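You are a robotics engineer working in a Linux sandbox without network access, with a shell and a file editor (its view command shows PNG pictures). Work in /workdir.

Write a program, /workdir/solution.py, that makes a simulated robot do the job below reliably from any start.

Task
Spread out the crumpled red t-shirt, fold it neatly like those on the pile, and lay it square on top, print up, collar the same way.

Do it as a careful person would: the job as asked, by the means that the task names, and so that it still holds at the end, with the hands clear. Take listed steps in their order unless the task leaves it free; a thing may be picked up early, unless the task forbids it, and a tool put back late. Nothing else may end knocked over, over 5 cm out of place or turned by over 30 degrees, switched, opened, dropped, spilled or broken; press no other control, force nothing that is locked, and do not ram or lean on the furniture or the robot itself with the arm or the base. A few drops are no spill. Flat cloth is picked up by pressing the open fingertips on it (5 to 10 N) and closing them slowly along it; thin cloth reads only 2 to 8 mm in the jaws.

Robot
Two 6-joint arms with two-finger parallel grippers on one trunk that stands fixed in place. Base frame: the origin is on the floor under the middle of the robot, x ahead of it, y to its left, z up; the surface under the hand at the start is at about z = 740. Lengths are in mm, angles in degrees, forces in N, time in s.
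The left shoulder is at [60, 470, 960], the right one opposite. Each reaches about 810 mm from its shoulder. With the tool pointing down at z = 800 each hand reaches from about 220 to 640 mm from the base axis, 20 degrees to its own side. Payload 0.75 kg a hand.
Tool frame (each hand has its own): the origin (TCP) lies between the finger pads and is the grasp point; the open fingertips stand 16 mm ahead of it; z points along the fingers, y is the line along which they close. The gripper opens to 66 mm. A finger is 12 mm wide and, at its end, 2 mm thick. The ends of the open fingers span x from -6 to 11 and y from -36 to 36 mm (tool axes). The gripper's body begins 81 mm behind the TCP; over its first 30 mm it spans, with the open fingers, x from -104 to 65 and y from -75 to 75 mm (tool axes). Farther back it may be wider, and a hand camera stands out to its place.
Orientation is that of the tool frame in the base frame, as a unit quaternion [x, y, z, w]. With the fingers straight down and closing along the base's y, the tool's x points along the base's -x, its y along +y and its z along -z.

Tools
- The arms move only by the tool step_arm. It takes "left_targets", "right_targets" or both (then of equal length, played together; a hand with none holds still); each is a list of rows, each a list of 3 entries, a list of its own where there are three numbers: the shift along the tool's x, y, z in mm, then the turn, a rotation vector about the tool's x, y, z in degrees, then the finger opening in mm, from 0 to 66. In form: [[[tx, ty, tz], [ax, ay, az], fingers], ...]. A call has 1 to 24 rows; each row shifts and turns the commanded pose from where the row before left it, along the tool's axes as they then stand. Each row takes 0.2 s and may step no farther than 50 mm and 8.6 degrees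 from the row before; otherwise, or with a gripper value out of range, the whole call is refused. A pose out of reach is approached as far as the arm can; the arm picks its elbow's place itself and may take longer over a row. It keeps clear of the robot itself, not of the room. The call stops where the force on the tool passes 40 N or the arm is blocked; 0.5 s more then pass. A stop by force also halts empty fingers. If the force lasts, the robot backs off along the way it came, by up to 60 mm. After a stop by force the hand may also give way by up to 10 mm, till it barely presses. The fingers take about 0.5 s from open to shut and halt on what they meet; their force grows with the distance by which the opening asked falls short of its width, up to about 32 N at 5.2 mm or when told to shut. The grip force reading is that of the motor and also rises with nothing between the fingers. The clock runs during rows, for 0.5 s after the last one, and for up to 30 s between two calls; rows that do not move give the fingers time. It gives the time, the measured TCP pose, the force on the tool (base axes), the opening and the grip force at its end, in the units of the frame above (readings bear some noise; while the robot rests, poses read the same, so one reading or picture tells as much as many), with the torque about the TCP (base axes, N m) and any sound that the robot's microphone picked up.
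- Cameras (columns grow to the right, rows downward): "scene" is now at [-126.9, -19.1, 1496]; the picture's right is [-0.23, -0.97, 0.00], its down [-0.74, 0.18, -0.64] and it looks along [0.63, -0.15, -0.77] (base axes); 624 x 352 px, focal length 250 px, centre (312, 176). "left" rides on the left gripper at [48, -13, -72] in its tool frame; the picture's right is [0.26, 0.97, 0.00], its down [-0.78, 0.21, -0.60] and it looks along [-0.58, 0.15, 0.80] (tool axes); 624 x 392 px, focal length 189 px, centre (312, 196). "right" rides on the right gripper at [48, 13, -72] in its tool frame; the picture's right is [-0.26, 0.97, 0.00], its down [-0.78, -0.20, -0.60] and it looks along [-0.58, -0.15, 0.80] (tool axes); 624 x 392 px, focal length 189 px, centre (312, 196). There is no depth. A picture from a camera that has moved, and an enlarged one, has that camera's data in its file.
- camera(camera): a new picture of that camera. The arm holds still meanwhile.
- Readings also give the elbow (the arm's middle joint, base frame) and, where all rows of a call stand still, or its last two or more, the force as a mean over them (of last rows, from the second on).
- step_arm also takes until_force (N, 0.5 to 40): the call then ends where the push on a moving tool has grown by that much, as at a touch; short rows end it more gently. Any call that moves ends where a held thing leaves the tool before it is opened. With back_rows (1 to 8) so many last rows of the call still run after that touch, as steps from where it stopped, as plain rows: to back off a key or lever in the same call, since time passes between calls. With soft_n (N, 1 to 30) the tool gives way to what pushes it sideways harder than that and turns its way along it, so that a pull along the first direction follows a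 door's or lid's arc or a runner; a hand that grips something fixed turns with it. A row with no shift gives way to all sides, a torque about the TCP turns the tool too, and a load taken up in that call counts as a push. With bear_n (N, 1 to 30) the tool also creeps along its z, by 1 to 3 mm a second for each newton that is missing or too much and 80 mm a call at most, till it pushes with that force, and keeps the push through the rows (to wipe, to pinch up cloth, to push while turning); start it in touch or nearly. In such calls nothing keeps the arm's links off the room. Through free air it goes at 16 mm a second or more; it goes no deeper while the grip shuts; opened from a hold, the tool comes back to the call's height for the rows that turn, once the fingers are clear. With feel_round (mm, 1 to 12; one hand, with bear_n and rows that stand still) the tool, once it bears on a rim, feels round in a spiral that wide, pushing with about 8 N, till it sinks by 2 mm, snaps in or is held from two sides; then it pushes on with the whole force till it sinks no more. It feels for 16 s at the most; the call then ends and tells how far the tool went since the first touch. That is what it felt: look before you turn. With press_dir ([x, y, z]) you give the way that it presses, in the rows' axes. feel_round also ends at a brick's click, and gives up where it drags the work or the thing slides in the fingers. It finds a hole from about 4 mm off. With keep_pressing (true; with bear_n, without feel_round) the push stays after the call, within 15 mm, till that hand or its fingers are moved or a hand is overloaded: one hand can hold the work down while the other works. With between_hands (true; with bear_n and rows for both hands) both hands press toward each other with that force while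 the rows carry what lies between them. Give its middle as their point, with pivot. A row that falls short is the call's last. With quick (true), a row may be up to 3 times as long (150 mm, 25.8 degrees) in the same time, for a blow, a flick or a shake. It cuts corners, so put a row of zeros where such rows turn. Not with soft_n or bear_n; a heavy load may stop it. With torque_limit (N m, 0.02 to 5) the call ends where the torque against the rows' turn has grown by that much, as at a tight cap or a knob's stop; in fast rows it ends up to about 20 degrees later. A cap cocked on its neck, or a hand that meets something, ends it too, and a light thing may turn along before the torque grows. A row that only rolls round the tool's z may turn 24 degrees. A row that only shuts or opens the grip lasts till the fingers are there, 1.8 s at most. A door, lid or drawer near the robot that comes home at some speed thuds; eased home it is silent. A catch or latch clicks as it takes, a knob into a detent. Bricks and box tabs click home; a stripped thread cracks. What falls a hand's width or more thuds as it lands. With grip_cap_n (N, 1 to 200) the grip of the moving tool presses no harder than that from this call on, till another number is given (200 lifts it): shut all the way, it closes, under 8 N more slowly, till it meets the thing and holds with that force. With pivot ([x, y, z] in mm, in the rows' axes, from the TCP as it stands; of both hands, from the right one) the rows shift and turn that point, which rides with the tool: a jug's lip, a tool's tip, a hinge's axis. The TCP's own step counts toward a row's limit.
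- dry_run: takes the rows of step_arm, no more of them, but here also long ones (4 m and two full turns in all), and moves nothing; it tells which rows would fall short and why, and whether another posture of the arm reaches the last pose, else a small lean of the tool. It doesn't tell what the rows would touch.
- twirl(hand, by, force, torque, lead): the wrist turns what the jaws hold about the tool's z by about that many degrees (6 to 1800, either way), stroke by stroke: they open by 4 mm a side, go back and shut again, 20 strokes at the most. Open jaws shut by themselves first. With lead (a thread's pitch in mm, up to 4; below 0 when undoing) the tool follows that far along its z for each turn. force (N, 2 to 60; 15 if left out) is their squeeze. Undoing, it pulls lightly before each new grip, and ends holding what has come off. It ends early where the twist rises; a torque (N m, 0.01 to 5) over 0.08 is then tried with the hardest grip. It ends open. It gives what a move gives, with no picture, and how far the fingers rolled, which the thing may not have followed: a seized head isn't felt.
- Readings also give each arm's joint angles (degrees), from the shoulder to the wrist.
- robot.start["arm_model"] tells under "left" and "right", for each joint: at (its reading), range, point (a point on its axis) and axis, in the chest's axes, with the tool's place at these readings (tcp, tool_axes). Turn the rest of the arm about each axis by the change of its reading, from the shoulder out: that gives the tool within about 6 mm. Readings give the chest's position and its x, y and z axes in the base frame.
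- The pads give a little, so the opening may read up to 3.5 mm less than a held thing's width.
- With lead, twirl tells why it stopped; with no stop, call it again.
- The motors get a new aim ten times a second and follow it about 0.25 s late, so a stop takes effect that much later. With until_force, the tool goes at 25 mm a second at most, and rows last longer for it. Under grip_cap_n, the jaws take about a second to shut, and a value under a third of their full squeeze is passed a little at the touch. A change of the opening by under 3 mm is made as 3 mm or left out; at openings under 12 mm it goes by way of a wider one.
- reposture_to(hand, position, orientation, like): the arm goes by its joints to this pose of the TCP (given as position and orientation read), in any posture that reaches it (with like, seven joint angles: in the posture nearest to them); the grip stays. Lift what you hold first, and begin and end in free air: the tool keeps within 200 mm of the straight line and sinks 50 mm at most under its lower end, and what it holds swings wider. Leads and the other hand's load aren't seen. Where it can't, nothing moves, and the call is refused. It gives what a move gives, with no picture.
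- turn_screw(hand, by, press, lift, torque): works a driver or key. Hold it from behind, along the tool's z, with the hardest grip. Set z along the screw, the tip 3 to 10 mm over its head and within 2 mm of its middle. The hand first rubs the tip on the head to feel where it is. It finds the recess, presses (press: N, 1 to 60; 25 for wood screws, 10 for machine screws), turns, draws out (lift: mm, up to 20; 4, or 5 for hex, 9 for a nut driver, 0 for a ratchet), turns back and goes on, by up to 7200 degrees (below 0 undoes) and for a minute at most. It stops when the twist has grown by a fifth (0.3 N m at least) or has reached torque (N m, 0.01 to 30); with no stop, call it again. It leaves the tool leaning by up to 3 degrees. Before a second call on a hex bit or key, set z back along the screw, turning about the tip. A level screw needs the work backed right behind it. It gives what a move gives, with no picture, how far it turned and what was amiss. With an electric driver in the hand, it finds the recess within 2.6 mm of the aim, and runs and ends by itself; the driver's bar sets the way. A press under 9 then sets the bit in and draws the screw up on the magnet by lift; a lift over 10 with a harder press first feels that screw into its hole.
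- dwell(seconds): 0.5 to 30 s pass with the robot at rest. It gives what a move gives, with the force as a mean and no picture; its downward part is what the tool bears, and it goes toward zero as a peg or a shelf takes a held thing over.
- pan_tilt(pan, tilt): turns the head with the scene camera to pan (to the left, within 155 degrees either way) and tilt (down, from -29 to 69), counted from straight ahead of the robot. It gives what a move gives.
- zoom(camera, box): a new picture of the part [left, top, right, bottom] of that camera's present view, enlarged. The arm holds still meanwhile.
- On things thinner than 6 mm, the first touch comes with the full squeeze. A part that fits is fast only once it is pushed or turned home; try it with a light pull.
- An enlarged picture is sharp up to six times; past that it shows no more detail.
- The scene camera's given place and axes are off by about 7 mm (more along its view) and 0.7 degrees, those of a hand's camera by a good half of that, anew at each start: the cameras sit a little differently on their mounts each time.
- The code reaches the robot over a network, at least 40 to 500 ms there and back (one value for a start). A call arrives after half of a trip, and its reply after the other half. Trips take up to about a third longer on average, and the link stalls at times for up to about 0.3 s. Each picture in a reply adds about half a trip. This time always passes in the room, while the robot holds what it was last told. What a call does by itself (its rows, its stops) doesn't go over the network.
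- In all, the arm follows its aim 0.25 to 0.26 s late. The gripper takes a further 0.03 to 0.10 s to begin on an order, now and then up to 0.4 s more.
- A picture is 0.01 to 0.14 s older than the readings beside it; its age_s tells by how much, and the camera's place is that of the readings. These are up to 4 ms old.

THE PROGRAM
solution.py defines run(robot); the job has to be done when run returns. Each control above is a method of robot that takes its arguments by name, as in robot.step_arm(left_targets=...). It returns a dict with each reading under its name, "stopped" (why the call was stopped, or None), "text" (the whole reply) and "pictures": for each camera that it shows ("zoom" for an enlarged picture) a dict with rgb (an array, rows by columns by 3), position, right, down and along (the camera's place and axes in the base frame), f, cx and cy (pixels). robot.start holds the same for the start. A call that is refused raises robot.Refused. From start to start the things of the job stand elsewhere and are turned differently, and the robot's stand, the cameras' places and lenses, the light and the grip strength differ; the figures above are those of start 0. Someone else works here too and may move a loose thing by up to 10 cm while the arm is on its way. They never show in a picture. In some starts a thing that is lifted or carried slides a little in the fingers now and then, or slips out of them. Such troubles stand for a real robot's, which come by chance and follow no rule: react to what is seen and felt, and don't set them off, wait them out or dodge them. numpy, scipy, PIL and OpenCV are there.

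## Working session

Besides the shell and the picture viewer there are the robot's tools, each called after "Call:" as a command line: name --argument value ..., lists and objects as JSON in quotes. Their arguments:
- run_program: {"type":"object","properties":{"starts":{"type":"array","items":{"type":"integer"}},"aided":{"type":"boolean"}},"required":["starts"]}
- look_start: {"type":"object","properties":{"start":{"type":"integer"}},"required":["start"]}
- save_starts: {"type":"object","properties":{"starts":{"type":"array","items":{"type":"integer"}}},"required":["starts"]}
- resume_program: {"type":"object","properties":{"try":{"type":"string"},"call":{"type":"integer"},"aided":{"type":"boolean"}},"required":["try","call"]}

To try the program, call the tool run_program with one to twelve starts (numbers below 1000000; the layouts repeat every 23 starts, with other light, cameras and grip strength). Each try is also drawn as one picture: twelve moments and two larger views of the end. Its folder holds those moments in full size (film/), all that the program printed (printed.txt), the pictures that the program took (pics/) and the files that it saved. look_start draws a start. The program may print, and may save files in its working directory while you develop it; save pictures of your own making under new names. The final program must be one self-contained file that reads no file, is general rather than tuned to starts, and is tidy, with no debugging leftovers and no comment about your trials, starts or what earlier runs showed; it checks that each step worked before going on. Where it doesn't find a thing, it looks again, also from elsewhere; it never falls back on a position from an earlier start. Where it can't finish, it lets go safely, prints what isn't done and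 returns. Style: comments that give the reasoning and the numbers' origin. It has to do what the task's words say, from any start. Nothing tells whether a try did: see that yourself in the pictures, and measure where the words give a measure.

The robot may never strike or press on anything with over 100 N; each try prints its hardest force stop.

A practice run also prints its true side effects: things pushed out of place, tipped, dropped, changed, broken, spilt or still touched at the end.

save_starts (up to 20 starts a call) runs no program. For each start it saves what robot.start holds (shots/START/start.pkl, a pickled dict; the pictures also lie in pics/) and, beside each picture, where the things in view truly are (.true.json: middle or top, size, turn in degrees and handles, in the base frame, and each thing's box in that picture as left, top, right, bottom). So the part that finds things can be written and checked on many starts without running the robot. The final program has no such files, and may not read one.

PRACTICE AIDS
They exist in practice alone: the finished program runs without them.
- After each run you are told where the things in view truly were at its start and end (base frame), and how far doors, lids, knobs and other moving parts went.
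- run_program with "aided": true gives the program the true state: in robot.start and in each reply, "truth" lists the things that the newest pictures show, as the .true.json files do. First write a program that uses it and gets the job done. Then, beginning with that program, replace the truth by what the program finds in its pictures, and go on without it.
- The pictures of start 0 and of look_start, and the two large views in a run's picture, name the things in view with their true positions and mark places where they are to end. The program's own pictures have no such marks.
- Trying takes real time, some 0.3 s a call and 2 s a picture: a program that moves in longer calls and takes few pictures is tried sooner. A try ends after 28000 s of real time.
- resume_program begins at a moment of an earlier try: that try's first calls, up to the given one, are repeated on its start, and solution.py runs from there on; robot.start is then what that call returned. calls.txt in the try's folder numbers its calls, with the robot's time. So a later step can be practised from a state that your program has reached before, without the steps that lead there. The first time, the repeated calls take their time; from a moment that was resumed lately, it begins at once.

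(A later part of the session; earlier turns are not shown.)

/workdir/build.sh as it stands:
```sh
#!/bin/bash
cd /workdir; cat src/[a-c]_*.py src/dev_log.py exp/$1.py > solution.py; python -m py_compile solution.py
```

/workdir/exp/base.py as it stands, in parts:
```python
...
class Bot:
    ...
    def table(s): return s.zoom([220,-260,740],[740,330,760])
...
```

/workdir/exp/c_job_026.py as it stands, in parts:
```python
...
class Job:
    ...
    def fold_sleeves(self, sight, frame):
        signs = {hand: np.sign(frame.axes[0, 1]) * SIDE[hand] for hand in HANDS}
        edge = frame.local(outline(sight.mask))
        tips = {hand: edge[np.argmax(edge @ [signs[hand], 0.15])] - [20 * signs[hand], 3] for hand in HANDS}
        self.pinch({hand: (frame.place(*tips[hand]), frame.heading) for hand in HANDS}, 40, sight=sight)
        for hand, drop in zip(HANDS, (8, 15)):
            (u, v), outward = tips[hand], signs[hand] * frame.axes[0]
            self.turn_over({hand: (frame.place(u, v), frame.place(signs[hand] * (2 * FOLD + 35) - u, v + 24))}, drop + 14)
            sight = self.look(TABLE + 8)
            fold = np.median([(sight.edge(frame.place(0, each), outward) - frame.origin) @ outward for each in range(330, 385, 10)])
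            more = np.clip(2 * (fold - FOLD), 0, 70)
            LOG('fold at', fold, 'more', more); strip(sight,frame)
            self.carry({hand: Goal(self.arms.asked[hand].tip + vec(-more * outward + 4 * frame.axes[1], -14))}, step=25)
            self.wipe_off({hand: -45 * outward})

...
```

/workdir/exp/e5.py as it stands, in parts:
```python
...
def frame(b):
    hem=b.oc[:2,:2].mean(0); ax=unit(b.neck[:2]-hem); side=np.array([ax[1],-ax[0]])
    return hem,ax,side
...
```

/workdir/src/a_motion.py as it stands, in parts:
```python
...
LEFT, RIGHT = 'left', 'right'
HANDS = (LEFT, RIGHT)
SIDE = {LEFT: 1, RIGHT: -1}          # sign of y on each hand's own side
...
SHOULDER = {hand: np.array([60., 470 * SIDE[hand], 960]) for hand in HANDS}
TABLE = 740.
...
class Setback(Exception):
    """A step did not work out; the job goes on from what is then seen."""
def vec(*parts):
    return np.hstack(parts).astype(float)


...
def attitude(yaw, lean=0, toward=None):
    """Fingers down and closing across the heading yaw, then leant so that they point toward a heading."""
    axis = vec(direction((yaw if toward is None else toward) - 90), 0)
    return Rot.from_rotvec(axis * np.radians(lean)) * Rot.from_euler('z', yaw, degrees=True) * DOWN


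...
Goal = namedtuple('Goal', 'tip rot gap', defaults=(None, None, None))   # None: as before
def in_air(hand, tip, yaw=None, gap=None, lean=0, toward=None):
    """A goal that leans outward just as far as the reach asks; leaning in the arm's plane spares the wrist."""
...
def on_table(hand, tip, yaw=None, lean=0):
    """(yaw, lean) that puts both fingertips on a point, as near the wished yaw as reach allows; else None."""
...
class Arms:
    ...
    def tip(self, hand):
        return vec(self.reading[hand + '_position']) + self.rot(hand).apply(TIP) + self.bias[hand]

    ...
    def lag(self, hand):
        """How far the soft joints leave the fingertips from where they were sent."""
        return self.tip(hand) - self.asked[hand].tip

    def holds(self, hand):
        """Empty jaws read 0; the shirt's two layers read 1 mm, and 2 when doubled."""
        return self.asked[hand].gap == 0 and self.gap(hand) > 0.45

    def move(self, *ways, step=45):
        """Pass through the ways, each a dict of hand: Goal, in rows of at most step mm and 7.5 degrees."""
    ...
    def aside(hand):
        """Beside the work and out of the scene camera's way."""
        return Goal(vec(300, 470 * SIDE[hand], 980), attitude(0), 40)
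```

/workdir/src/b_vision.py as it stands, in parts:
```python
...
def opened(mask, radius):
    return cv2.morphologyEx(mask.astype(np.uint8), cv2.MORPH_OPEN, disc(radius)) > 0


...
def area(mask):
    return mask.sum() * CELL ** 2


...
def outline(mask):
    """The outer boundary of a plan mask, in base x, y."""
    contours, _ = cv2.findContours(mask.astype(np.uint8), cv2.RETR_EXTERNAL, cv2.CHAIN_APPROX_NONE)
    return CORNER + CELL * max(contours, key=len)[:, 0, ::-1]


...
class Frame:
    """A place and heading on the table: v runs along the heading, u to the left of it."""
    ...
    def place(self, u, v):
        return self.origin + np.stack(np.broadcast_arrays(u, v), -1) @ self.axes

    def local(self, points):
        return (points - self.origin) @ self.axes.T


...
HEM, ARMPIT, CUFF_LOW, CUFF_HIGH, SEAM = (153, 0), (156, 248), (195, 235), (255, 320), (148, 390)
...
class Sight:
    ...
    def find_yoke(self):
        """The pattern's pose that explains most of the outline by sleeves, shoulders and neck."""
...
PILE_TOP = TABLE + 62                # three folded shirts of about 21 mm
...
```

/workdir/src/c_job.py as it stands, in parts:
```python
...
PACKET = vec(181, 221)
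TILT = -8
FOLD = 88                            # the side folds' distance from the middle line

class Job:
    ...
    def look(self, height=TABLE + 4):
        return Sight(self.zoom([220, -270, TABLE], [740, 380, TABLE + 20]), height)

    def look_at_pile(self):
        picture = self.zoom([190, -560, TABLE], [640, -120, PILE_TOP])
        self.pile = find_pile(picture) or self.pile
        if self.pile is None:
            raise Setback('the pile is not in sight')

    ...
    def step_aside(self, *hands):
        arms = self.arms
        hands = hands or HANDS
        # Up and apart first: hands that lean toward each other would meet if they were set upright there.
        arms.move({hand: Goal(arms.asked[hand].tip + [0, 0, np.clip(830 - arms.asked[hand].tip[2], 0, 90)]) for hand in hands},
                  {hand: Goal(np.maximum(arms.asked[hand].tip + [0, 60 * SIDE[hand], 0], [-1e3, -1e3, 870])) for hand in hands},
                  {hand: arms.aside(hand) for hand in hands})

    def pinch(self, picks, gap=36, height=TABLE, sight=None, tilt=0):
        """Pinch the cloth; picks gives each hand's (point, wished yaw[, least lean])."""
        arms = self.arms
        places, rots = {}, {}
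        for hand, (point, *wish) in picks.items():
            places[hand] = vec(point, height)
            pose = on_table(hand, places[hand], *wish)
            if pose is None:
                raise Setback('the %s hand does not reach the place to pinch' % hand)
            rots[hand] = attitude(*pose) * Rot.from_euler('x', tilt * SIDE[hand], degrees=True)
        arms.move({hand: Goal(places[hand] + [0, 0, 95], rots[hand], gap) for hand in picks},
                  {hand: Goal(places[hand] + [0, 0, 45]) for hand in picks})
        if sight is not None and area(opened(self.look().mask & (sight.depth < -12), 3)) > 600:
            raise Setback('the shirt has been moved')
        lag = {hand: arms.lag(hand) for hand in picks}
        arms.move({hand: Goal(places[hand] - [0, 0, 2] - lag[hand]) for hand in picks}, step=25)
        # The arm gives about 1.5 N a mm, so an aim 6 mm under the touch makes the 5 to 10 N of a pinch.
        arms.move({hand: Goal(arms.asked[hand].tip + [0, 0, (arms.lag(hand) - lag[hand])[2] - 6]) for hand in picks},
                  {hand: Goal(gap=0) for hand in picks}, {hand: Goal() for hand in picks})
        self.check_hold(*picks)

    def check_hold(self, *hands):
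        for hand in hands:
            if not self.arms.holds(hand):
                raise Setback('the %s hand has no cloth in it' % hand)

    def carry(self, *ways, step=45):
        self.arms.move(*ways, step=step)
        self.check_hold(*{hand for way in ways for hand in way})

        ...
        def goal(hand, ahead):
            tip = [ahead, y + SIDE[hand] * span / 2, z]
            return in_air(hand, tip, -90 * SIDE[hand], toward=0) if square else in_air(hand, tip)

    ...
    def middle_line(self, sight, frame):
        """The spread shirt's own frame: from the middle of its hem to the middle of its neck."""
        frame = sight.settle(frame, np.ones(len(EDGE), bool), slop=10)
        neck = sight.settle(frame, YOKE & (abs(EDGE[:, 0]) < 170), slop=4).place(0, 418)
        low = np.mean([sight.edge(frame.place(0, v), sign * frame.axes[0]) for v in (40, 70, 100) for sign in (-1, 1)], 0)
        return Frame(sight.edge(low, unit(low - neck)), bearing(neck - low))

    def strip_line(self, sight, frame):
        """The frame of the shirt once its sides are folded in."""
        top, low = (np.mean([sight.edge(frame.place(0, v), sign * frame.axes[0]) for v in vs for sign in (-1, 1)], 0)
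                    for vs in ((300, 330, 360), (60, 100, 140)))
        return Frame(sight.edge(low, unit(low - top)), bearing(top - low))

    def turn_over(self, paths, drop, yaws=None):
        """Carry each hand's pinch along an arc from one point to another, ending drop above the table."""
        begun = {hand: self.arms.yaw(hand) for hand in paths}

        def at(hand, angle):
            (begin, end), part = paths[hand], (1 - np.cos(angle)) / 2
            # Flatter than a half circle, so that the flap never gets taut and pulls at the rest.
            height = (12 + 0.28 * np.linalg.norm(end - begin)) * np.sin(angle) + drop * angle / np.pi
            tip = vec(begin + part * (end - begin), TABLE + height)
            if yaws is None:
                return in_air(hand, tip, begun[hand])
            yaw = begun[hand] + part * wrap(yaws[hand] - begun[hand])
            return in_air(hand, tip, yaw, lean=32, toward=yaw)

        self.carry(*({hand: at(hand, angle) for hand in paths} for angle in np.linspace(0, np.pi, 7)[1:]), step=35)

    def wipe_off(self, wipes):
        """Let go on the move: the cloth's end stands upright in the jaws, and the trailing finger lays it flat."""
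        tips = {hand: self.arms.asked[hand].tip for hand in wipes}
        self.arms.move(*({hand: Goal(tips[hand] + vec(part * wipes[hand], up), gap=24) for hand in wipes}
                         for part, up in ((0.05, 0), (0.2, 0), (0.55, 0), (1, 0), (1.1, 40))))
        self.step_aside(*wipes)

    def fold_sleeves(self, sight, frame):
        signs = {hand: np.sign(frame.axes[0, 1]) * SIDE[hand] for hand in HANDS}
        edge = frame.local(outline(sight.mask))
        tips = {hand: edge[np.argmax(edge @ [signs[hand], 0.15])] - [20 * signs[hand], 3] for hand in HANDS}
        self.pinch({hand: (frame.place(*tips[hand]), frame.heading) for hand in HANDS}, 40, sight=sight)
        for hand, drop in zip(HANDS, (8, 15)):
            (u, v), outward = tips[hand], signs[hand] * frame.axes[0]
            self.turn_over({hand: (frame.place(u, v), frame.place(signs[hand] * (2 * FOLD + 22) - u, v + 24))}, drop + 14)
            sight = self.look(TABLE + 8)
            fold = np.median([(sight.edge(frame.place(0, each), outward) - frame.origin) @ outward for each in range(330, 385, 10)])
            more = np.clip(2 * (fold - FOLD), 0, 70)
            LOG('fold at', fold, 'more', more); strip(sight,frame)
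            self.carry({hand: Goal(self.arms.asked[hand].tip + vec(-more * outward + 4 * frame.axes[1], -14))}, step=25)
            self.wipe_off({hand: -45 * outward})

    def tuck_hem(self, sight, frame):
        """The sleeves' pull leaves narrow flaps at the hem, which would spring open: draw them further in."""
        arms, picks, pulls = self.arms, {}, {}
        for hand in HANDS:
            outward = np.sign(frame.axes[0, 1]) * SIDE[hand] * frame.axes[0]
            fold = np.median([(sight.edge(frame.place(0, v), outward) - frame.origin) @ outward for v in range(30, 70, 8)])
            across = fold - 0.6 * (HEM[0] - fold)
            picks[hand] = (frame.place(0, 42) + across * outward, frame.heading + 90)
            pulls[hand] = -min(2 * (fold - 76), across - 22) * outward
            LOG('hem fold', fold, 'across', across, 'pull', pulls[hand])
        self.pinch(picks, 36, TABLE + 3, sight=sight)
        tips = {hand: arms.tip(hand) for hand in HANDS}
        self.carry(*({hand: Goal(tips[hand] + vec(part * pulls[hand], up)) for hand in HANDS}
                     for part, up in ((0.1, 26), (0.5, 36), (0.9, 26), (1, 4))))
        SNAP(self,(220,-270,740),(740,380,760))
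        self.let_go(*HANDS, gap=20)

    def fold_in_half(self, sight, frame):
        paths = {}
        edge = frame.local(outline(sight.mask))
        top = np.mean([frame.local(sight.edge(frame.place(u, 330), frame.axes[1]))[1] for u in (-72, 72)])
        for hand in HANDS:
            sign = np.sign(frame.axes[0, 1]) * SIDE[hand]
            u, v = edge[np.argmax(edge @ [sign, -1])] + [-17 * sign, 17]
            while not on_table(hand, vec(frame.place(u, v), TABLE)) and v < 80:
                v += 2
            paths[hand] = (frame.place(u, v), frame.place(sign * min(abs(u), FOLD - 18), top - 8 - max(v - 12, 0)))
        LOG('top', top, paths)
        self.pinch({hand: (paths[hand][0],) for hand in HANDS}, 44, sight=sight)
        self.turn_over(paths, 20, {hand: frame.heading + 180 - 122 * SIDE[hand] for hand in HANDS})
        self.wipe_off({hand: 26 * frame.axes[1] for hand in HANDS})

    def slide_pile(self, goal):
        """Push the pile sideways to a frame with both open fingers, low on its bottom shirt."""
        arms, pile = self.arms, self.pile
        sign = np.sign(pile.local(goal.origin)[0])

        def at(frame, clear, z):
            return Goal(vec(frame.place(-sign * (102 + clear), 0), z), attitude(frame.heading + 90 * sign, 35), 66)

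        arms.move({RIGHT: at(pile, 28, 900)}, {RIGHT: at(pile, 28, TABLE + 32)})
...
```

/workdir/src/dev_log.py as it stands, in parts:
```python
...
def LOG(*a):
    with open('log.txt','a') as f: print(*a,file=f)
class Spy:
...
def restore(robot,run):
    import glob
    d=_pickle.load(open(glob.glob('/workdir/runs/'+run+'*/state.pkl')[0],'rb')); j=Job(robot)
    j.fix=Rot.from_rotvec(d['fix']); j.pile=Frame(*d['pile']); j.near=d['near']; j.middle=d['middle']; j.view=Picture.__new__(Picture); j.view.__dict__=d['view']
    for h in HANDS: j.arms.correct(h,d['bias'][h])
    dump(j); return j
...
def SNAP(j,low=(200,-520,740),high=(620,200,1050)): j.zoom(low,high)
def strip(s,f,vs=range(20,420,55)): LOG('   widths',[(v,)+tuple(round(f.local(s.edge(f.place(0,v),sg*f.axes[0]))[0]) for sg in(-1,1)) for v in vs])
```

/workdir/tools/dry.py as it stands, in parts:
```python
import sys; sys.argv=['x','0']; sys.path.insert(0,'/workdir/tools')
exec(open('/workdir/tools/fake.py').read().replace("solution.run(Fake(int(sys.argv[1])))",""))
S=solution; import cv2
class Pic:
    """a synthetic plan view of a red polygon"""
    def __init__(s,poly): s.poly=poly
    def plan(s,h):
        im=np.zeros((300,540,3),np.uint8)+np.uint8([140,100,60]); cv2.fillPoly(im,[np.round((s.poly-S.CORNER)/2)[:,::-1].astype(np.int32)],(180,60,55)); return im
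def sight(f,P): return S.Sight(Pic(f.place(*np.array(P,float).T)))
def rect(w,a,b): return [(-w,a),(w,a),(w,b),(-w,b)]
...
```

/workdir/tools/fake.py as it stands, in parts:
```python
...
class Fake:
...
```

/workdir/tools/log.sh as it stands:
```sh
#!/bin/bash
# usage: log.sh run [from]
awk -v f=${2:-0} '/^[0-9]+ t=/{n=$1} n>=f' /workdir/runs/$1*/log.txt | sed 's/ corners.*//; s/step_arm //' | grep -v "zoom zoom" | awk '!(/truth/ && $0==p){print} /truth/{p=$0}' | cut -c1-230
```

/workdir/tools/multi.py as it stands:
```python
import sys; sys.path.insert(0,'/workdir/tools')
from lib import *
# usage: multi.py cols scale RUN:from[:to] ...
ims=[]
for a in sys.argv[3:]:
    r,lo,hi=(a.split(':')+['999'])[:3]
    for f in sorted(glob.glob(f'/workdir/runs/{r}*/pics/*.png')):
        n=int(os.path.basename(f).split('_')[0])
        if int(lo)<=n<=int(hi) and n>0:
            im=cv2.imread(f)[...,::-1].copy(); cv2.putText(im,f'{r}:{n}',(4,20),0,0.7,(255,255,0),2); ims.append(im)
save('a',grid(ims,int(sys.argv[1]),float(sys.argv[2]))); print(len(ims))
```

```bash
cd /workdir; tools/log.sh 027 | grep -v truth | cut -c1-170; python tools/multi.py 3 0.85 027:73
```

```text
frame [644.80585573  35.60206685] -176.62517432368182
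2 t=75.5 real=4 pinch<fold_sleeves | l [338, 240, 797] F[1, -1, 3] gap 40.0/0 | r [346, -212, 798] F[2, 2, 4] gap 40.2/0
4 t=77.3 real=5 pinch<fold_sleeves | l [331, 236, 743] F[0, 2, 21] gap 40.2/1 | r [341, -208, 743] F[-1, -2, 17] gap 39.6/0
5 t=83.4 real=49 pinch<fold_sleeves | l [334, 234, 743] F[-1, 3, 23] gap 3.6/11 | r [341, -205, 742] F[1, 0, 16] gap 1.7/32
6 t=86.6 real=44 carry<turn_over | l [331, 1, 767] F[-5, 12, 2] gap 3.2/9
fold at 86.99999999999999 more 0.0
   widths [(20, -116, 151), (75, -117, 156), (130, 0, 157), (185, -90, 159), (240, -87, 164), (295, -86, 225), (350, -88, 231), (405, -79, 101)]
8 t=87.8 real=11 carry<fold_sleeves | l [330, -4, 757] F[1, -1, 3] gap 3.4/10
9 t=89.5 real=13 wipe_off<fold_sleeves | l [332, -50, 788] F[-7, 15, 2] gap 24.2/0
10 t=93.0 real=22 step_aside<wipe_off | l [303, 470, 981] F[4, 0, -3] gap 40.3/0
11 t=96.2 real=16 carry<turn_over | r [309, 37, 775] F[-6, -12, 1] gap 1.7/32
fold at 107.50000000000003 more 39.00000000000006
   widths [(20, 0, 0), (75, 0, 0), (130, 0, 0), (185, 0, 0), (240, 0, 102), (295, -84, 103), (350, -86, 108), (405, -79, 99)]
13 t=97.8 real=9 carry<fold_sleeves | r [305, 76, 759] F[-6, -16, 2] gap 1.7/33
14 t=99.6 real=25 wipe_off<fold_sleeves | r [300, 124, 787] F[-4, -12, -2] gap 23.8/0
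15 t=103.5 real=8 step_aside<wipe_off | r [301, -468, 981] F[1, 1, -5] gap 39.7/0
   widths [(20, -123, 117), (75, -107, 111), (130, -88, 103), (185, -88, 98), (240, -88, 90), (295, -91, 90), (350, -93, 92), (405, 0, 65)]
top 398.0 {'left': (array([592.18710336, 143.89054667]), array([259.69552021,  88.24562481])), 'right': (array([627.89054667, -50.18710336]), array([247.94587718, -52.870
17 t=107.8 real=8 pinch<fold_in_half | l [603, 152, 797] F[-12, 7, 2] gap 44.3/0 | r [636, -59, 795] F[-4, -3, 2] gap 43.7/0
19 t=109.4 real=11 pinch<fold_in_half | l [597, 143, 747] F[2, 0, 9] gap 44.2/0 | r [634, -49, 753] F[-11, -8, 10] gap 43.4/0
20 t=111.7 real=29 pinch<fold_in_half | l [594, 138, 746] F[6, -6, 8] gap 3.2/32 | r [631, -46, 752] F[2, 2, 4] gap 3.8/32
21 t=115.8 real=37 carry<turn_over | l [276, 90, 769] F[2, 0, 4] gap 2.9/32 | r [262, -54, 771] F[2, 1, 4] gap 3.2/32
22 t=117.6 real=14 wipe_off<fold_in_half | l [244, 90, 792] F[5, -6, -5] gap 23.9/0 | r [230, -59, 792] F[5, 6, -4] gap 24.2/0
23 t=122.5 real=6 step_aside<wipe_off | l [300, 469, 986] F[-6, 0, -4] gap 39.8/0 | r [299, -469, 986] F[-6, 1, -3] gap 40.2/0
24 t=126.7 real=5 slide_pile<_run_code | r [392, -522, 785] F[2, -1, 3] gap 66.0/0
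25 t=131.2 real=11 slide_pile<_run_code | r [364, -352, 755] F[6, 1, -7] gap 66.0/0
26 t=135.3 real=5 slide_pile<_run_code | r [299, -470, 984] F[-3, -1, -5] gap 40.0/0
pile [ 366.72622539 -238.21781823] 3.512787342071533
   widths [(200, -82, 108), (235, -87, 116), (270, -88, 120), (305, -90, 123), (340, -92, 127), (375, -89, 123), (410, 0, 0)]
29 t=140.3 real=5 pinch<lay_on_pile | l [268, 88, 792] F[-2, 2, 3] gap 51.8/0 | r [283, -84, 796] F[1, 1, 4] gap 52.0/0
31 t=142.2 real=15 pinch<lay_on_pile | l [264, 83, 748] F[0, -2, 3] gap 51.7/0 | r [276, -82, 747] F[-1, -2, 6] gap 52.3/1
    !! stopped in row 3 (right hand): the force on the tool passed its limit at 40 N (the readings are from after the stop); the commanded pose is now the measured one ['
6
```

View /workdir/view/a.png

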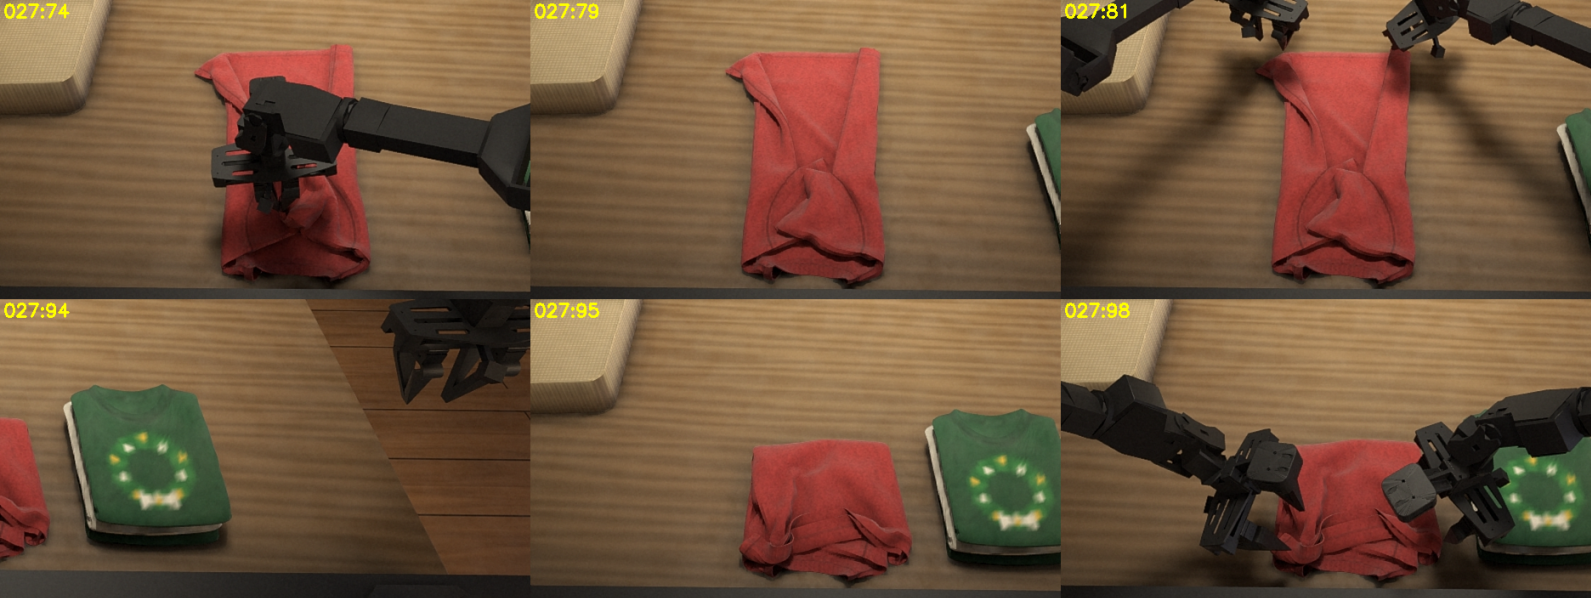

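```bash
cd /workdir; cp src/c_job.py exp/c_job_027.py; python - <<'EOF'
s=open('src/c_job.py').read()
a=s.index('    def pinch('); b=s.index('    def check_hold(')
s=s[:a]+'''    def pinch(self, picks, gap=36, sight=None):
        """Pinch the cloth; picks gives each hand's (point, wished yaw[, least lean])."""
        arms = self.arms
        places, rots = {}, {}
        for hand, (point, *wish) in picks.items():
            places[hand] = vec(point, TABLE)
            pose = on_table(hand, places[hand], *wish)
            if pose is None:
                raise Setback('the %s hand does not reach the place to pinch' % hand)
            rots[hand] = attitude(*pose)
        arms.move({hand: Goal(places[hand] + [0, 0, 95], rots[hand], gap) for hand in picks},
                  {hand: Goal(places[hand] + [0, 0, 45]) for hand in picks})
        if sight is not None and area(opened(self.look().mask & (sight.depth < -12), 3)) > 600:
            raise Setback('the shirt has been moved')
        # The joints' lag and friction stay as they are for as long as the hands go on sinking.
        friction = {hand: arms.upward_force(hand) for hand in picks}
        give = {hand: arms.give(hand) for hand in picks}
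        arms.move({hand: Goal(places[hand] - arms.lag(hand) + [0, 0, 3 - 3 * give[hand]]) for hand in picks}, step=25)
        for _ in range(4):
            push = {hand: arms.upward_force(hand) - friction[hand] for hand in picks}
            deeper = {hand: Goal(arms.asked[hand].tip - [0, 0, np.clip((7 - push[hand]) * give[hand] + 2 * (push[hand] < 2), -3, 12)])
                      for hand in picks}
            if min(push.values()) > 2.5:
                break
            arms.move(deeper)
        arms.move(deeper, {hand: Goal(gap=0) for hand in picks}, {hand: Goal() for hand in picks})
        self.check_hold(*picks)

'''+s[b:]
a=s.index('    def turn_over('); b=s.index('    def wipe_off(')
s=s[:a]+'''    def turn_over(self, paths, drop):
        """Carry each hand's pinch along an arc from one point to another, ending drop above the table."""
        def at(hand, angle):
            (begin, end), part = paths[hand], (1 - np.cos(angle)) / 2
            # Flatter than a half circle, so that the flap never gets taut and pulls at the rest.
            height = max(12 + 0.28 * np.linalg.norm(end - begin), 38) * np.sin(angle) + drop * angle / np.pi
            return Goal(vec(begin + part * (end - begin), TABLE + height), self.arms.asked[hand].rot)

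        self.carry(*({hand: at(hand, angle) for hand in paths} for angle in np.linspace(0, np.pi, 7)[1:]), step=35)

'''+s[b:]
s=s.replace("(2 * FOLD + 22) - u","(2 * FOLD + 35) - u")
a=s.index('    def tuck_hem(')
s=s[:a]+'''    def tuck_hem(self, sight, frame):
        """The sleeves' pull fades toward the hem and leaves it too wide: draw its flaps further in."""
        picks, paths, wipes = {}, {}, {}
        edge = frame.local(outline(sight.mask))
        edge = edge[edge[:, 1] < 110]
        for hand in HANDS:
            sign = np.sign(frame.axes[0, 1]) * SIDE[hand]
            width, v = edge[np.argmax(sign * edge[:, 0])] * [sign, 1]
            LOG('hem', hand, width, v)
            if width > 122:       # the corner has not come over: take it from the table
                v = max(v, 22)
                begin, end, yaw, wipe = (width - 16, v), (48, v + 5), frame.heading, 22
            elif width > 97:      # a narrow flap lies on top: take it by its middle
                u = width - 0.6 * (HEM[0] - width)
                begin, end, yaw, wipe = (u, 42), (max(u - 2 * (width - 82), 24), 42), frame.heading + 90, 0
            else:
                continue
            paths[hand] = [frame.place(sign * u, v) for u, v in (begin, end)]
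            picks[hand], wipes[hand] = (paths[hand][0], yaw), -sign * wipe * frame.axes[0]
        if picks:
            self.pinch(picks, 30, sight=sight)
            self.turn_over(paths, 12)
            self.wipe_off(wipes)
        return bool(picks)

    def corners(self, sight, frame, v, way, inset):
        """For each hand a point inside the corner of a folded shirt's end, which lies from v along way (1 or -1)."""
        points = {}
        for hand in HANDS:
            sign = np.sign(frame.axes[0, 1]) * SIDE[hand]
            side = np.median([frame.local(sight.edge(frame.place(0, v + way * each), sign * frame.axes[0]))[0] for each in range(0, 50, 10)])
            points[hand] = sight.edge(frame.place(side - 20 * sign, v), way * frame.axes[1]) - inset * way * frame.axes[1]
        return points

    def abreast(self, frame, span, v, z, yaw=90, leans=(22, 22)):
        """Both hands side by side over a frame that heads away from the robot."""
        return {hand: in_air(hand, vec(frame.place(SIDE[hand] * span / 2, v), z), frame.heading - yaw * SIDE[hand],
                             lean=lean, toward=frame.heading - 0.8 * yaw * SIDE[hand]) for hand, lean in zip(HANDS, leans)}

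    def fold_in_half(self, sight, frame):
        """Bring the shoulders over onto the hem; gives the packet's frame, from its far end toward the robot."""
        points = self.corners(sight, frame, 335, 1, 17)
        self.pinch({hand: (points[hand], frame.heading - 110 * SIDE[hand], 22) for hand in HANDS}, 38, sight=sight)
        span = np.linalg.norm(points[LEFT] - points[RIGHT]) + 3
        here = Frame((points[LEFT] + points[RIGHT]) / 2, frame.heading + 180)
        # Raising the shoulders draws the hem into reach, by about half of the height beyond the first 25 mm.
        height = np.clip(25 + 2 * (frame.origin[0] - 597), 70, 190)
        self.carry(self.abreast(here, span, 0, TABLE + height, 100))
        sight = self.look(TABLE + 6)
        sides = [sight.edge(frame.place(0, v), sign * frame.axes[0]) for v in (110, 130, 150) for sign in (-1, 1)]
        hem = sight.edge(np.mean(sides, 0), here.axes[1])
        end = here.local(hem)[1] + 18
        LOG('height', height, 'hem', hem, 'end', end)
        there = Frame(here.place(here.local(hem)[0], 0), here.heading)
        self.carry(*(self.abreast(there, span, end - back, TABLE + up, yaw)
                     for back, up, yaw in ((215, 165, 90), (130, 150, 80), (55, 100, 72), (12, 50, 68), (0, 22, 68))), step=35)
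        SNAP(self,(220,-270,740),(740,380,760))
        self.wipe_off({hand: 28 * here.axes[1] for hand in HANDS})
        return Frame(hem, frame.heading)

    def slide_pile(self, goal):
        """Push the pile sideways to a frame with both open fingers, low on its bottom shirt."""
        arms, pile = self.arms, self.pile
        sign = np.sign(pile.local(goal.origin)[0])

        def at(frame, clear, z):
            return Goal(vec(frame.place(-sign * (102 + clear), 0), z), attitude(frame.heading + 90 * sign, 35), 66)

        arms.move({RIGHT: at(pile, 28, 900)}, {RIGHT: at(pile, 28, TABLE + 32)})
        z = TABLE + 9 - arms.lag(RIGHT)[2]
        arms.move({RIGHT: at(pile, 28, z)}, {RIGHT: at(pile, 0, z + 6)}, {RIGHT: at(goal, 0, z + 8)},
                  {RIGHT: at(goal, 0, z + 8)}, {RIGHT: at(goal, 25, z + 16)}, step=16)
        arms.move({RIGHT: at(goal, 35, 900)}, {RIGHT: arms.aside(RIGHT)})

    def draw_onto_pile(self, sight, frame):
        """Take the packet by its fold and draw it up over the pile's far edge; its tail stays down, which keeps it shut."""
        length = np.percentile(frame.local(outline(sight.mask))[:, 1], 90)
        points = self.corners(sight, frame, length - 70, 1, 20)
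        leans = (42, 4)
        self.pinch({hand: (points[hand], frame.heading + 90, lean) for hand, lean in zip(HANDS, leans)}, 44, sight=sight)
        span = np.linalg.norm(points[LEFT] - points[RIGHT]) + 3
        here, pile = Frame((points[LEFT] + points[RIGHT]) / 2, frame.heading + 180), self.pile
        LOG('length', length, 'span', span)

        def at(place, v, z):
            return self.abreast(place, span, v, z, 90, leans)

        behind = Frame(pile.place(0, 130), pile.heading)
        between = Frame((here.place(0, 70) + behind.origin) / 2, behind.heading + 5)
        self.carry(at(here, 20, TABLE + 65), at(here, 70, TABLE + 135), at(between, 0, TABLE + 135), at(behind, 0, TABLE + 135), step=25)
        SNAP(self,(200,-450,740),(700,200,900))
        self.carry(at(pile, 60, PILE_TOP + 55), at(pile, -30, PILE_TOP + 35), at(pile, -70, PILE_TOP + 25), step=25)
        SNAP(self,(200,-450,740),(700,200,900))
        self.carry(at(pile, -82, PILE_TOP + 8))
        self.wipe_off({hand: -22 * pile.axes[1] for hand in HANDS})
'''
s=s.replace("TILT = -8\n","")
open('src/c_job.py','w').write(s)
s=open('src/a_motion.py').read()
s=s.replace('''    def holds(self, hand):''','''    def upward_force(self, hand):
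        return self.reading[hand + '_contact_force'][2]

    def give(self, hand):
        """How far the arm yields to a newton from below: as a cantilever does, 1.4 mm at 650 from the shoulder."""
        return 1.4 * (np.linalg.norm((self.tip(hand) - SHOULDER[hand])[:2]) / 650) ** 3

    def holds(self, hand):''')
open('src/a_motion.py','w').write(s)
EOF
cat > exp/j4.py <<'EOF'
def run(robot):
    robot=Spy(robot); j=restore(robot,'014_start0'); a=j.arms
    try:
        s=j.look(); f=j.middle_line(s,s.find_yoke()); LOG('frame',f.origin,f.heading)
        j.fold_sleeves(s,f)
        for k in range(3):
            s=j.look(TABLE+8); f=j.strip_line(s,f); strip(s,f)
            if k==2 or not j.tuck_hem(s,f): break
        f=j.fold_in_half(s,f)
        home=j.pile
        j.slide_pile(Frame([370,-228],10)); j.look_at_pile(); LOG('pile',j.pile.origin,j.pile.heading)
        s=j.look(TABLE+12); strip(s,f,range(0,240,35))
        j.draw_onto_pile(s,f)
        j.look_at_pile()
        j.slide_pile(home)
        j.look_at_pile()
    except Setback as e: print(e)
EOF
./build.sh j4; cat > /tmp/f.py <<'EOF'
exec(open('/workdir/tools/dry.py').read())
j=S.restore(S.Spy(Fake(0)),'014_start0'); j.step_aside(); f=S.Frame([640,40],-176.6)
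s=sight(f,S.PATTERN); j.look=lambda *a:s
j.fold_sleeves(s,f)
s=sight(f,rect(108,0,405)); j.tuck_hem(s,f)
s=sight(f,rect(130,0,405)); j.tuck_hem(s,f)
s=sight(f,rect(92,0,405)); s2=sight(f,rect(92,43,405)); n=[0]
def lk(*a): n[0]+=1; return s if n[0]==1 else s2
j.look=lk
f=j.fold_in_half(s,f); j.slide_pile(S.Frame([370,-228],10)); j.pile=S.Frame([367,-232],15)
s=sight(f,rect(92,-20,200)); j.look=lambda *a:s
j.draw_onto_pile(s,f); j.slide_pile(S.Frame([370,-381],0)); print(''.join(l for l in open('log.txt') if 'pinch' not in l or 'gap 2.3' in l)); open('log.txt','w')
EOF
cd /tmp && rm -f log.txt; python /tmp/f.py 2>&1 | sed 's/F\[[^]]*\]//g; s/real=0 step_arm//' | tail -50
```

```text
1 t=2.7  step_aside | l [300, 470, 980]  gap 40.0/0 | r [301, -470, 980]  gap 40.0/0
8 t=11.2  pinch<fold_sleeves | l [310, 256, 729]  gap 2.3/0 | r [338, -214, 726]  gap 2.3/0
9 t=14.3  carry<turn_over | l [301, -5, 762]  gap 2.3/0
fold at 202.5 more 70.0
   widths [(20, -154, 154), (75, -153, 154), (130, -154, 155), (185, -156, 156), (240, -199, 198), (295, -238, 238), (350, -210, 209), (405, -112, 111)]
10 t=15.6  carry<fold_sleeves | l [301, -75, 748]  gap 2.3/0
11 t=17.3  wipe_off<fold_sleeves | l [304, -124, 788]  gap 24.0/0
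12 t=21.2  step_aside<wipe_off | l [300, 470, 980]  gap 40.0/0
13 t=24.3  carry<turn_over | r [299, 44, 769]  gap 2.3/0
fold at 201.49999999999991 more 70.0
   widths [(20, -154, 154), (75, -153, 154), (130, -154, 155), (185, -156, 156), (240, -199, 198), (295, -238, 238), (350, -210, 209), (405, -112, 111)]
14 t=25.6  carry<fold_sleeves | r [291, 114, 755]  gap 2.3/0
15 t=27.3  wipe_off<fold_sleeves | r [288, 163, 795]  gap 24.0/0
16 t=31.2  step_aside<wipe_off | r [301, -470, 980]  gap 40.0/0
hem left 109.15451572590814 83.67372166123887
hem right 109.09470458870263 18.50257902844096
23 t=40.9  pinch<tuck_hem | l [593, 120, 694]  gap 2.3/0 | r [593, -53, 690]  gap 2.3/0
24 t=43.2  carry<turn_over | l [596, 66, 752]  gap 2.3/0 | r [599, 7, 752]  gap 2.3/0
25 t=44.9  wipe_off<tuck_hem | l [596, 66, 792]  gap 24.0/0 | r [599, 7, 792]  gap 24.0/0
26 t=48.8  step_aside<wipe_off | l [300, 470, 980]  gap 40.0/0 | r [301, -470, 980]  gap 40.0/0
hem left 131.2344046873829 84.36546109841524
hem right 131.17459355017738 17.810839591264585
33 t=58.3  pinch<tuck_hem | l [549, 150, 703]  gap 2.3/0 | r [614, -84, 690]  gap 2.3/0
34 t=60.6  carry<turn_over | l [548, 82, 752]  gap 2.3/0 | r [605, -19, 752]  gap 2.3/0
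35 t=62.3  wipe_off<tuck_hem | l [549, 58, 792]  gap 24.0/0 | r [603, 5, 792]  gap 24.0/0
36 t=66.0  step_aside<wipe_off | l [300, 470, 980]  gap 40.0/0 | r [301, -470, 980]  gap 40.0/0
43 t=76.3  pinch<fold_in_half | l [248, 90, 723]  gap 2.3/0 | r [257, -56, 720]  gap 2.3/0
44 t=77.6  carry<fold_in_half | l [247, 91, 851]  gap 2.3/0 | r [257, -57, 851]  gap 2.3/0
height 111.0 hem [598.05415844  37.84187892] end 364.5
45 t=81.3  carry<fold_in_half | l [611, 113, 762]  gap 2.3/0 | r [621, -35, 762]  gap 2.3/0
46 t= real=0 zoom zoom<SNAP
47 t=83.0  wipe_off<fold_in_half | l [642, 115, 802]  gap 24.0/0 | r [652, -34, 802]  gap 24.0/0
48 t=86.7  step_aside<wipe_off | l [300, 470, 980]  gap 40.0/0 | r [301, -470, 980]  gap 40.0/0
49 t=90.8  slide_pile | r [385, -519, 772]  gap 66.0/0
50 t=95.1  slide_pile | r [393, -353, 765]  gap 66.0/0
51 t=99.4  slide_pile | r [301, -470, 980]  gap 40.0/0
58 t=109.1  pinch<draw_onto_pile | l [413, 100, 714]  gap 2.3/0 | r [422, -45, 708]  gap 2.3/0
length 200.50699069817844 span 148.0034482348609
59 t=113.4  carry<draw_onto_pile | l [473, -127, 875]  gap 2.3/0 | r [512, -270, 875]  gap 2.3/0
60 t= real=0 zoom zoom<SNAP
61 t=115.9  carry<draw_onto_pile | l [280, -179, 827]  gap 2.3/0 | r [319, -321, 827]  gap 2.3/0
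62 t= real=0 zoom zoom<SNAP
63 t=116.8  carry<draw_onto_pile | l [268, -182, 810]  gap 2.3/0 | r [308, -325, 810]  gap 2.3/0
64 t=118.5  wipe_off<draw_onto_pile | l [245, -188, 850]  gap 24.0/0 | r [284, -331, 850]  gap 24.0/0
65 t=122.8  step_aside<wipe_off | l [300, 470, 980]  gap 40.0/0 | r [301, -470, 980]  gap 40.0/0
66 t=126.3  slide_pile | r [334, -106, 772]  gap 66.0/0
67 t=130.4  slide_pile | r [371, -254, 765]  gap 66.0/0
68 t=134.5  slide_pile | r [301, -470, 980]  gap 40.0/0
```

Call:
resume_program --try "017_start0" --call 44 --aided true

```text
start 0: the program ran to its end; ended at 216 s after 63 calls; force stops 0; side effects: none; picture: runs/028_start0/film.png
truly, at the start (base frame, mm): small red t-shirt middle [394.0, 42.0, 753.0], its own corners (two of the hem, then the upper outer ends) [[438.0, 176.0, 757.0], [318.0, 35.0, 741.0], [571.0, 74.0, 744.0], [424.0, 3.0, 756.0]], the middle of its top edge [422.0, 15.0, 750.0], 35% lying open; folded green t-shirt middle [370.0, -381.0, 792.0], turned -90.0 degrees; folded cream t-shirt middle [378.0, -375.0, 771.0], turned -89.0 degrees; folded green t-shirt middle [370.0, -383.0, 750.0], turned -91.0 degrees
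truly, at the end (base frame, mm): small red t-shirt middle [401.0, -405.0, 813.0], its own corners (two of the hem, then the upper outer ends) [[468.0, -370.0, 810.0], [462.0, -407.0, 821.0], [434.0, -509.0, 765.0], [446.0, -375.0, 820.0]], the middle of its top edge [492.0, -402.0, 793.0], 29% lying open; folded green t-shirt middle [362.0, -394.0, 792.0], turned -89.0 degrees; folded cream t-shirt middle [394.0, -382.0, 771.0], turned -85.0 degrees; folded green t-shirt middle [391.0, -387.0, 750.0], turned -87.0 degrees; low laundry basket middle [640.0, 470.0, 777.0], turned -87.0 degrees
```

```bash
cd /workdir; tools/log.sh 028 | grep -v truth | cut -c1-150; python tools/multi.py 4 0.64 028:75
```

```text
frame [644.80585573  35.60206685] -176.62517432368182
2 t=75.5 real=4 pinch<fold_sleeves | l [338, 240, 797] F[1, -1, 3] gap 40.0/0 | r [346, -212, 798] F[2, 2, 4] gap 40.2/0
4 t=77.3 real=5 pinch<fold_sleeves | l [330, 237, 743] F[1, 1, 10] gap 40.0/0 | r [340, -209, 743] F[0, -1, 9] gap 39.8/0
5 t=83.4 real=41 pinch<fold_sleeves | l [331, 236, 743] F[2, -1, 12] gap 3.4/8 | r [339, -208, 742] F[1, -1, 10] gap 1.7/32
6 t=86.5 real=17 carry<turn_over | l [330, 14, 767] F[-5, 11, 2] gap 2.6/6
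fold at 94.49999999999997 more 12.999999999999943
   widths [(20, -122, 153), (75, 0, 158), (130, 0, 159), (185, -106, 161), (240, -99, 164), (295, -94, 229), (350, -96, 235), (405, -83, 105)]
8 t=87.8 real=6 carry<fold_sleeves | l [328, 0, 753] F[-6, 12, 2] gap 2.6/6
9 t=89.5 real=12 wipe_off<fold_sleeves | l [332, -49, 787] F[-7, 14, 2] gap 23.8/0
10 t=93.0 real=25 step_aside<wipe_off | l [304, 470, 981] F[6, -1, -2] gap 39.7/0
11 t=96.2 real=26 carry<turn_over | r [309, 23, 775] F[-6, -11, 1] gap 1.7/32
fold at 115.00000000000003 more 54.00000000000006
   widths [(20, 0, 0), (75, 0, 0), (130, 0, 0), (185, 0, 0), (240, 0, 112), (295, -90, 111), (350, -92, 116), (405, -83, 103)]
13 t=98.0 real=13 carry<fold_sleeves | r [304, 77, 758] F[-6, -16, 2] gap 1.7/33
14 t=99.7 real=12 wipe_off<fold_sleeves | r [301, 128, 796] F[-6, -17, 1] gap 23.8/0
15 t=103.6 real=7 step_aside<wipe_off | r [300, -469, 981] F[1, 1, -5] gap 39.7/0
   widths [(20, -113, 125), (75, -111, 113), (130, -104, 100), (185, -98, 89), (240, -91, 87), (295, -91, 90), (350, -94, 94), (405, 0, 57)]
hem left 113.96914070152197 43.10108356763936
hem right 127.84735627153773 6.979320159989759
17 t=107.5 real=4 pinch<tuck_hem | l [594, 137, 801] F[2, -1, 3] gap 29.8/0 | r [625, -80, 795] F[-11, -10, 2] gap 29.8/0
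19 t=109.1 real=6 pinch<tuck_hem | l [586, 128, 746] F[6, -1, 12] gap 29.6/0 | r [625, -70, 749] F[1, 2, 5] gap 29.5/0
20 t=115.2 real=56 pinch<tuck_hem | l [586, 126, 746] F[0, 0, 9] gap 2.9/8 | r [626, -65, 748] F[5, 6, 8] gap 3.8/32
21 t=117.4 real=17 carry<turn_over | l [601, 73, 765] F[2, -1, 3] gap 2.0/6 | r [614, -20, 767] F[-2, -2, 3] gap 3.6/32
22 t=119.2 real=12 wipe_off<tuck_hem | l [591, 77, 770] F[2, -2, -5] gap 24.0/0 | r [609, 2, 791] F[-7, -10, 2] gap 23.6/0
23 t=123.3 real=6 step_aside<wipe_off | l [304, 470, 983] F[8, 0, 1] gap 40.0/0 | r [302, -471, 985] F[6, 1, 0] gap 39.6/0
   widths [(20, -92, 89), (75, -97, 96), (130, -98, 98), (185, -97, 93), (240, -94, 90), (295, -92, 91), (350, -95, 94), (405, -45, 70)]
hem left 98.11553680023313 108.97528442922993
hem right 98.882128229877 95.41357462977894
25 t=127.4 real=4 pinch<tuck_hem | l [601, 106, 795] F[-14, 6, 2] gap 30.0/0 | r [606, -44, 794] F[-12, -7, 4] gap 29.6/0
27 t=129.0 real=6 pinch<tuck_hem | l [597, 95, 748] F[-2, 2, 6] gap 30.0/0 | r [606, -33, 753] F[-11, -8, 11] gap 29.6/0
28 t=135.2 real=59 pinch<tuck_hem | l [598, 92, 747] F[4, 0, 10] gap 3.1/32 | r [605, -29, 753] F[0, -1, 9] gap 3.8/10
29 t=137.4 real=25 carry<turn_over | l [607, 72, 766] F[3, -1, 3] gap 2.8/32 | r [609, -8, 765] F[0, -1, 3] gap 3.6/10
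30 t=139.4 real=16 wipe_off<tuck_hem | l [600, 75, 775] F[16, -8, -5] gap 23.8/0 | r [603, -12, 775] F[12, 7, -7] gap 23.6/0
31 t=143.3 real=13 step_aside<wipe_off | l [306, 469, 984] F[7, -2, 1] gap 39.8/0 | r [305, -470, 985] F[7, 1, 2] gap 39.6/0
   widths [(20, -82, 68), (75, -89, 86), (130, -91, 94), (185, -92, 95), (240, -89, 92), (295, -90, 95), (350, -93, 94), (405, 0, 57)]
33 t=147.8 real=6 pinch<fold_in_half | l [290, 99, 793] F[0, 1, 3] gap 36.8/0 | r [277, -54, 794] F[0, 0, 3] gap 39.6/0
35 t=149.6 real=9 pinch<fold_in_half | l [280, 92, 746] F[2, 0, 11] gap 36.7/0 | r [269, -49, 747] F[0, -2, 11] gap 39.4/0
36 t=155.7 real=108 pinch<fold_in_half | l [280, 91, 746] F[1, 3, 10] gap 4.7/6 | r [271, -47, 747] F[1, -1, 10] gap 3.7/32
37 t=157.2 real=23 carry<fold_in_half | l [279, 103, 858] F[2, -4, -4] gap 2.2/32 | r [278, -61, 857] F[0, -1, -6] gap 3.6/32
height 127.43108228087772 hem [612.46187442  15.00846603] end 360.49999999999994
39 t=161.5 real=48 carry<fold_in_half | l [640, 97, 772] F[-4, 1, 4] gap 2.2/33 | r [642, -64, 777] F[2, 1, 2] gap 3.5/32
41 t=163.6 real=20 wipe_off<fold_in_half | l [665, 101, 779] F[13, -6, -5] gap 24.1/0 | r [665, -68, 778] F[4, 2, -6] gap 23.5/0
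42 t=167.4 real=13 step_aside<wipe_off | l [307, 470, 984] F[8, 0, 2] gap 40.1/0 | r [306, -469, 985] F[7, 0, 1] gap 39.5/0
43 t=171.5 real=5 slide_pile<_run_code | r [391, -521, 786] F[1, -2, 2] gap 65.5/0
44 t=176.0 real=11 slide_pile<_run_code | r [392, -354, 750] F[-2, 1, -6] gap 65.5/0
45 t=180.4 real=4 slide_pile<_run_code | r [300, -470, 980] F[1, 0, -4] gap 39.5/0
pile [ 354.24567353 -250.81397542] 18.824710845947266
   widths [(0, -99, 103), (35, -102, 106), (70, -101, 96), (105, -97, 100), (140, -98, 89), (175, 0, 0), (210, 0, 0)]
48 t=184.8 real=4 pinch<draw_onto_pile | l [482, 96, 793] F[-8, 5, 4] gap 44.2/0 | r [501, -69, 798] F[3, 2, 3] gap 43.4/0
50 t=186.5 real=7 pinch<draw_onto_pile | l [480, 88, 750] F[-4, 5, 10] gap 44.0/0 | r [496, -64, 748] F[2, 1, 9] gap 43.4/0
51 t=188.6 real=32 pinch<draw_onto_pile | l [480, 85, 750] F[2, 0, 10] gap 7.4/30 | r [495, -63, 747] F[-8, -7, 10] gap 3.6/32
length 155.4512692216988 span 158.72411502397435
52 t=193.1 real=63 carry<draw_onto_pile | l [465, -128, 878] F[-9, 14, 0] gap 7.0/29 | r [506, -285, 870] F[11, 5, -1] gap 3.2/32
54 t=196.0 real=49 carry<draw_onto_pile | l [281, -194, 826] F[-3, 15, 2] gap 7.1/28 | r [320, -350, 831] F[8, 2, -3] gap 3.1/32
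56 t=197.2 real=20 carry<draw_onto_pile | l [276, -196, 817] F[-1, 13, 8] gap 7.1/29 | r [311, -353, 819] F[4, 2, 2] gap 3.1/32
57 t=199.4 real=41 wipe_off<draw_onto_pile | l [246, -200, 819] F[1, 1, -3] gap 23.6/0 | r [281, -363, 851] F[1, 0, -6] gap 24.1/0
58 t=203.8 real=27 step_aside<wipe_off | l [299, 469, 986] F[-5, 0, -3] gap 39.5/0 | r [300, -470, 981] F[-1, 0, -5] gap 40.1/0
60 t=207.6 real=5 slide_pile<_run_code | r [322, -127, 783] F[0, 3, 3] gap 66.0/0
61 t=211.9 real=64 slide_pile<_run_code | r [376, -269, 757] F[-3, -4, 0] gap 66.0/0
62 t=216.0 real=5 slide_pile<_run_code | r [300, -471, 981] F[-1, 0, -5] gap 40.0/0
15
```

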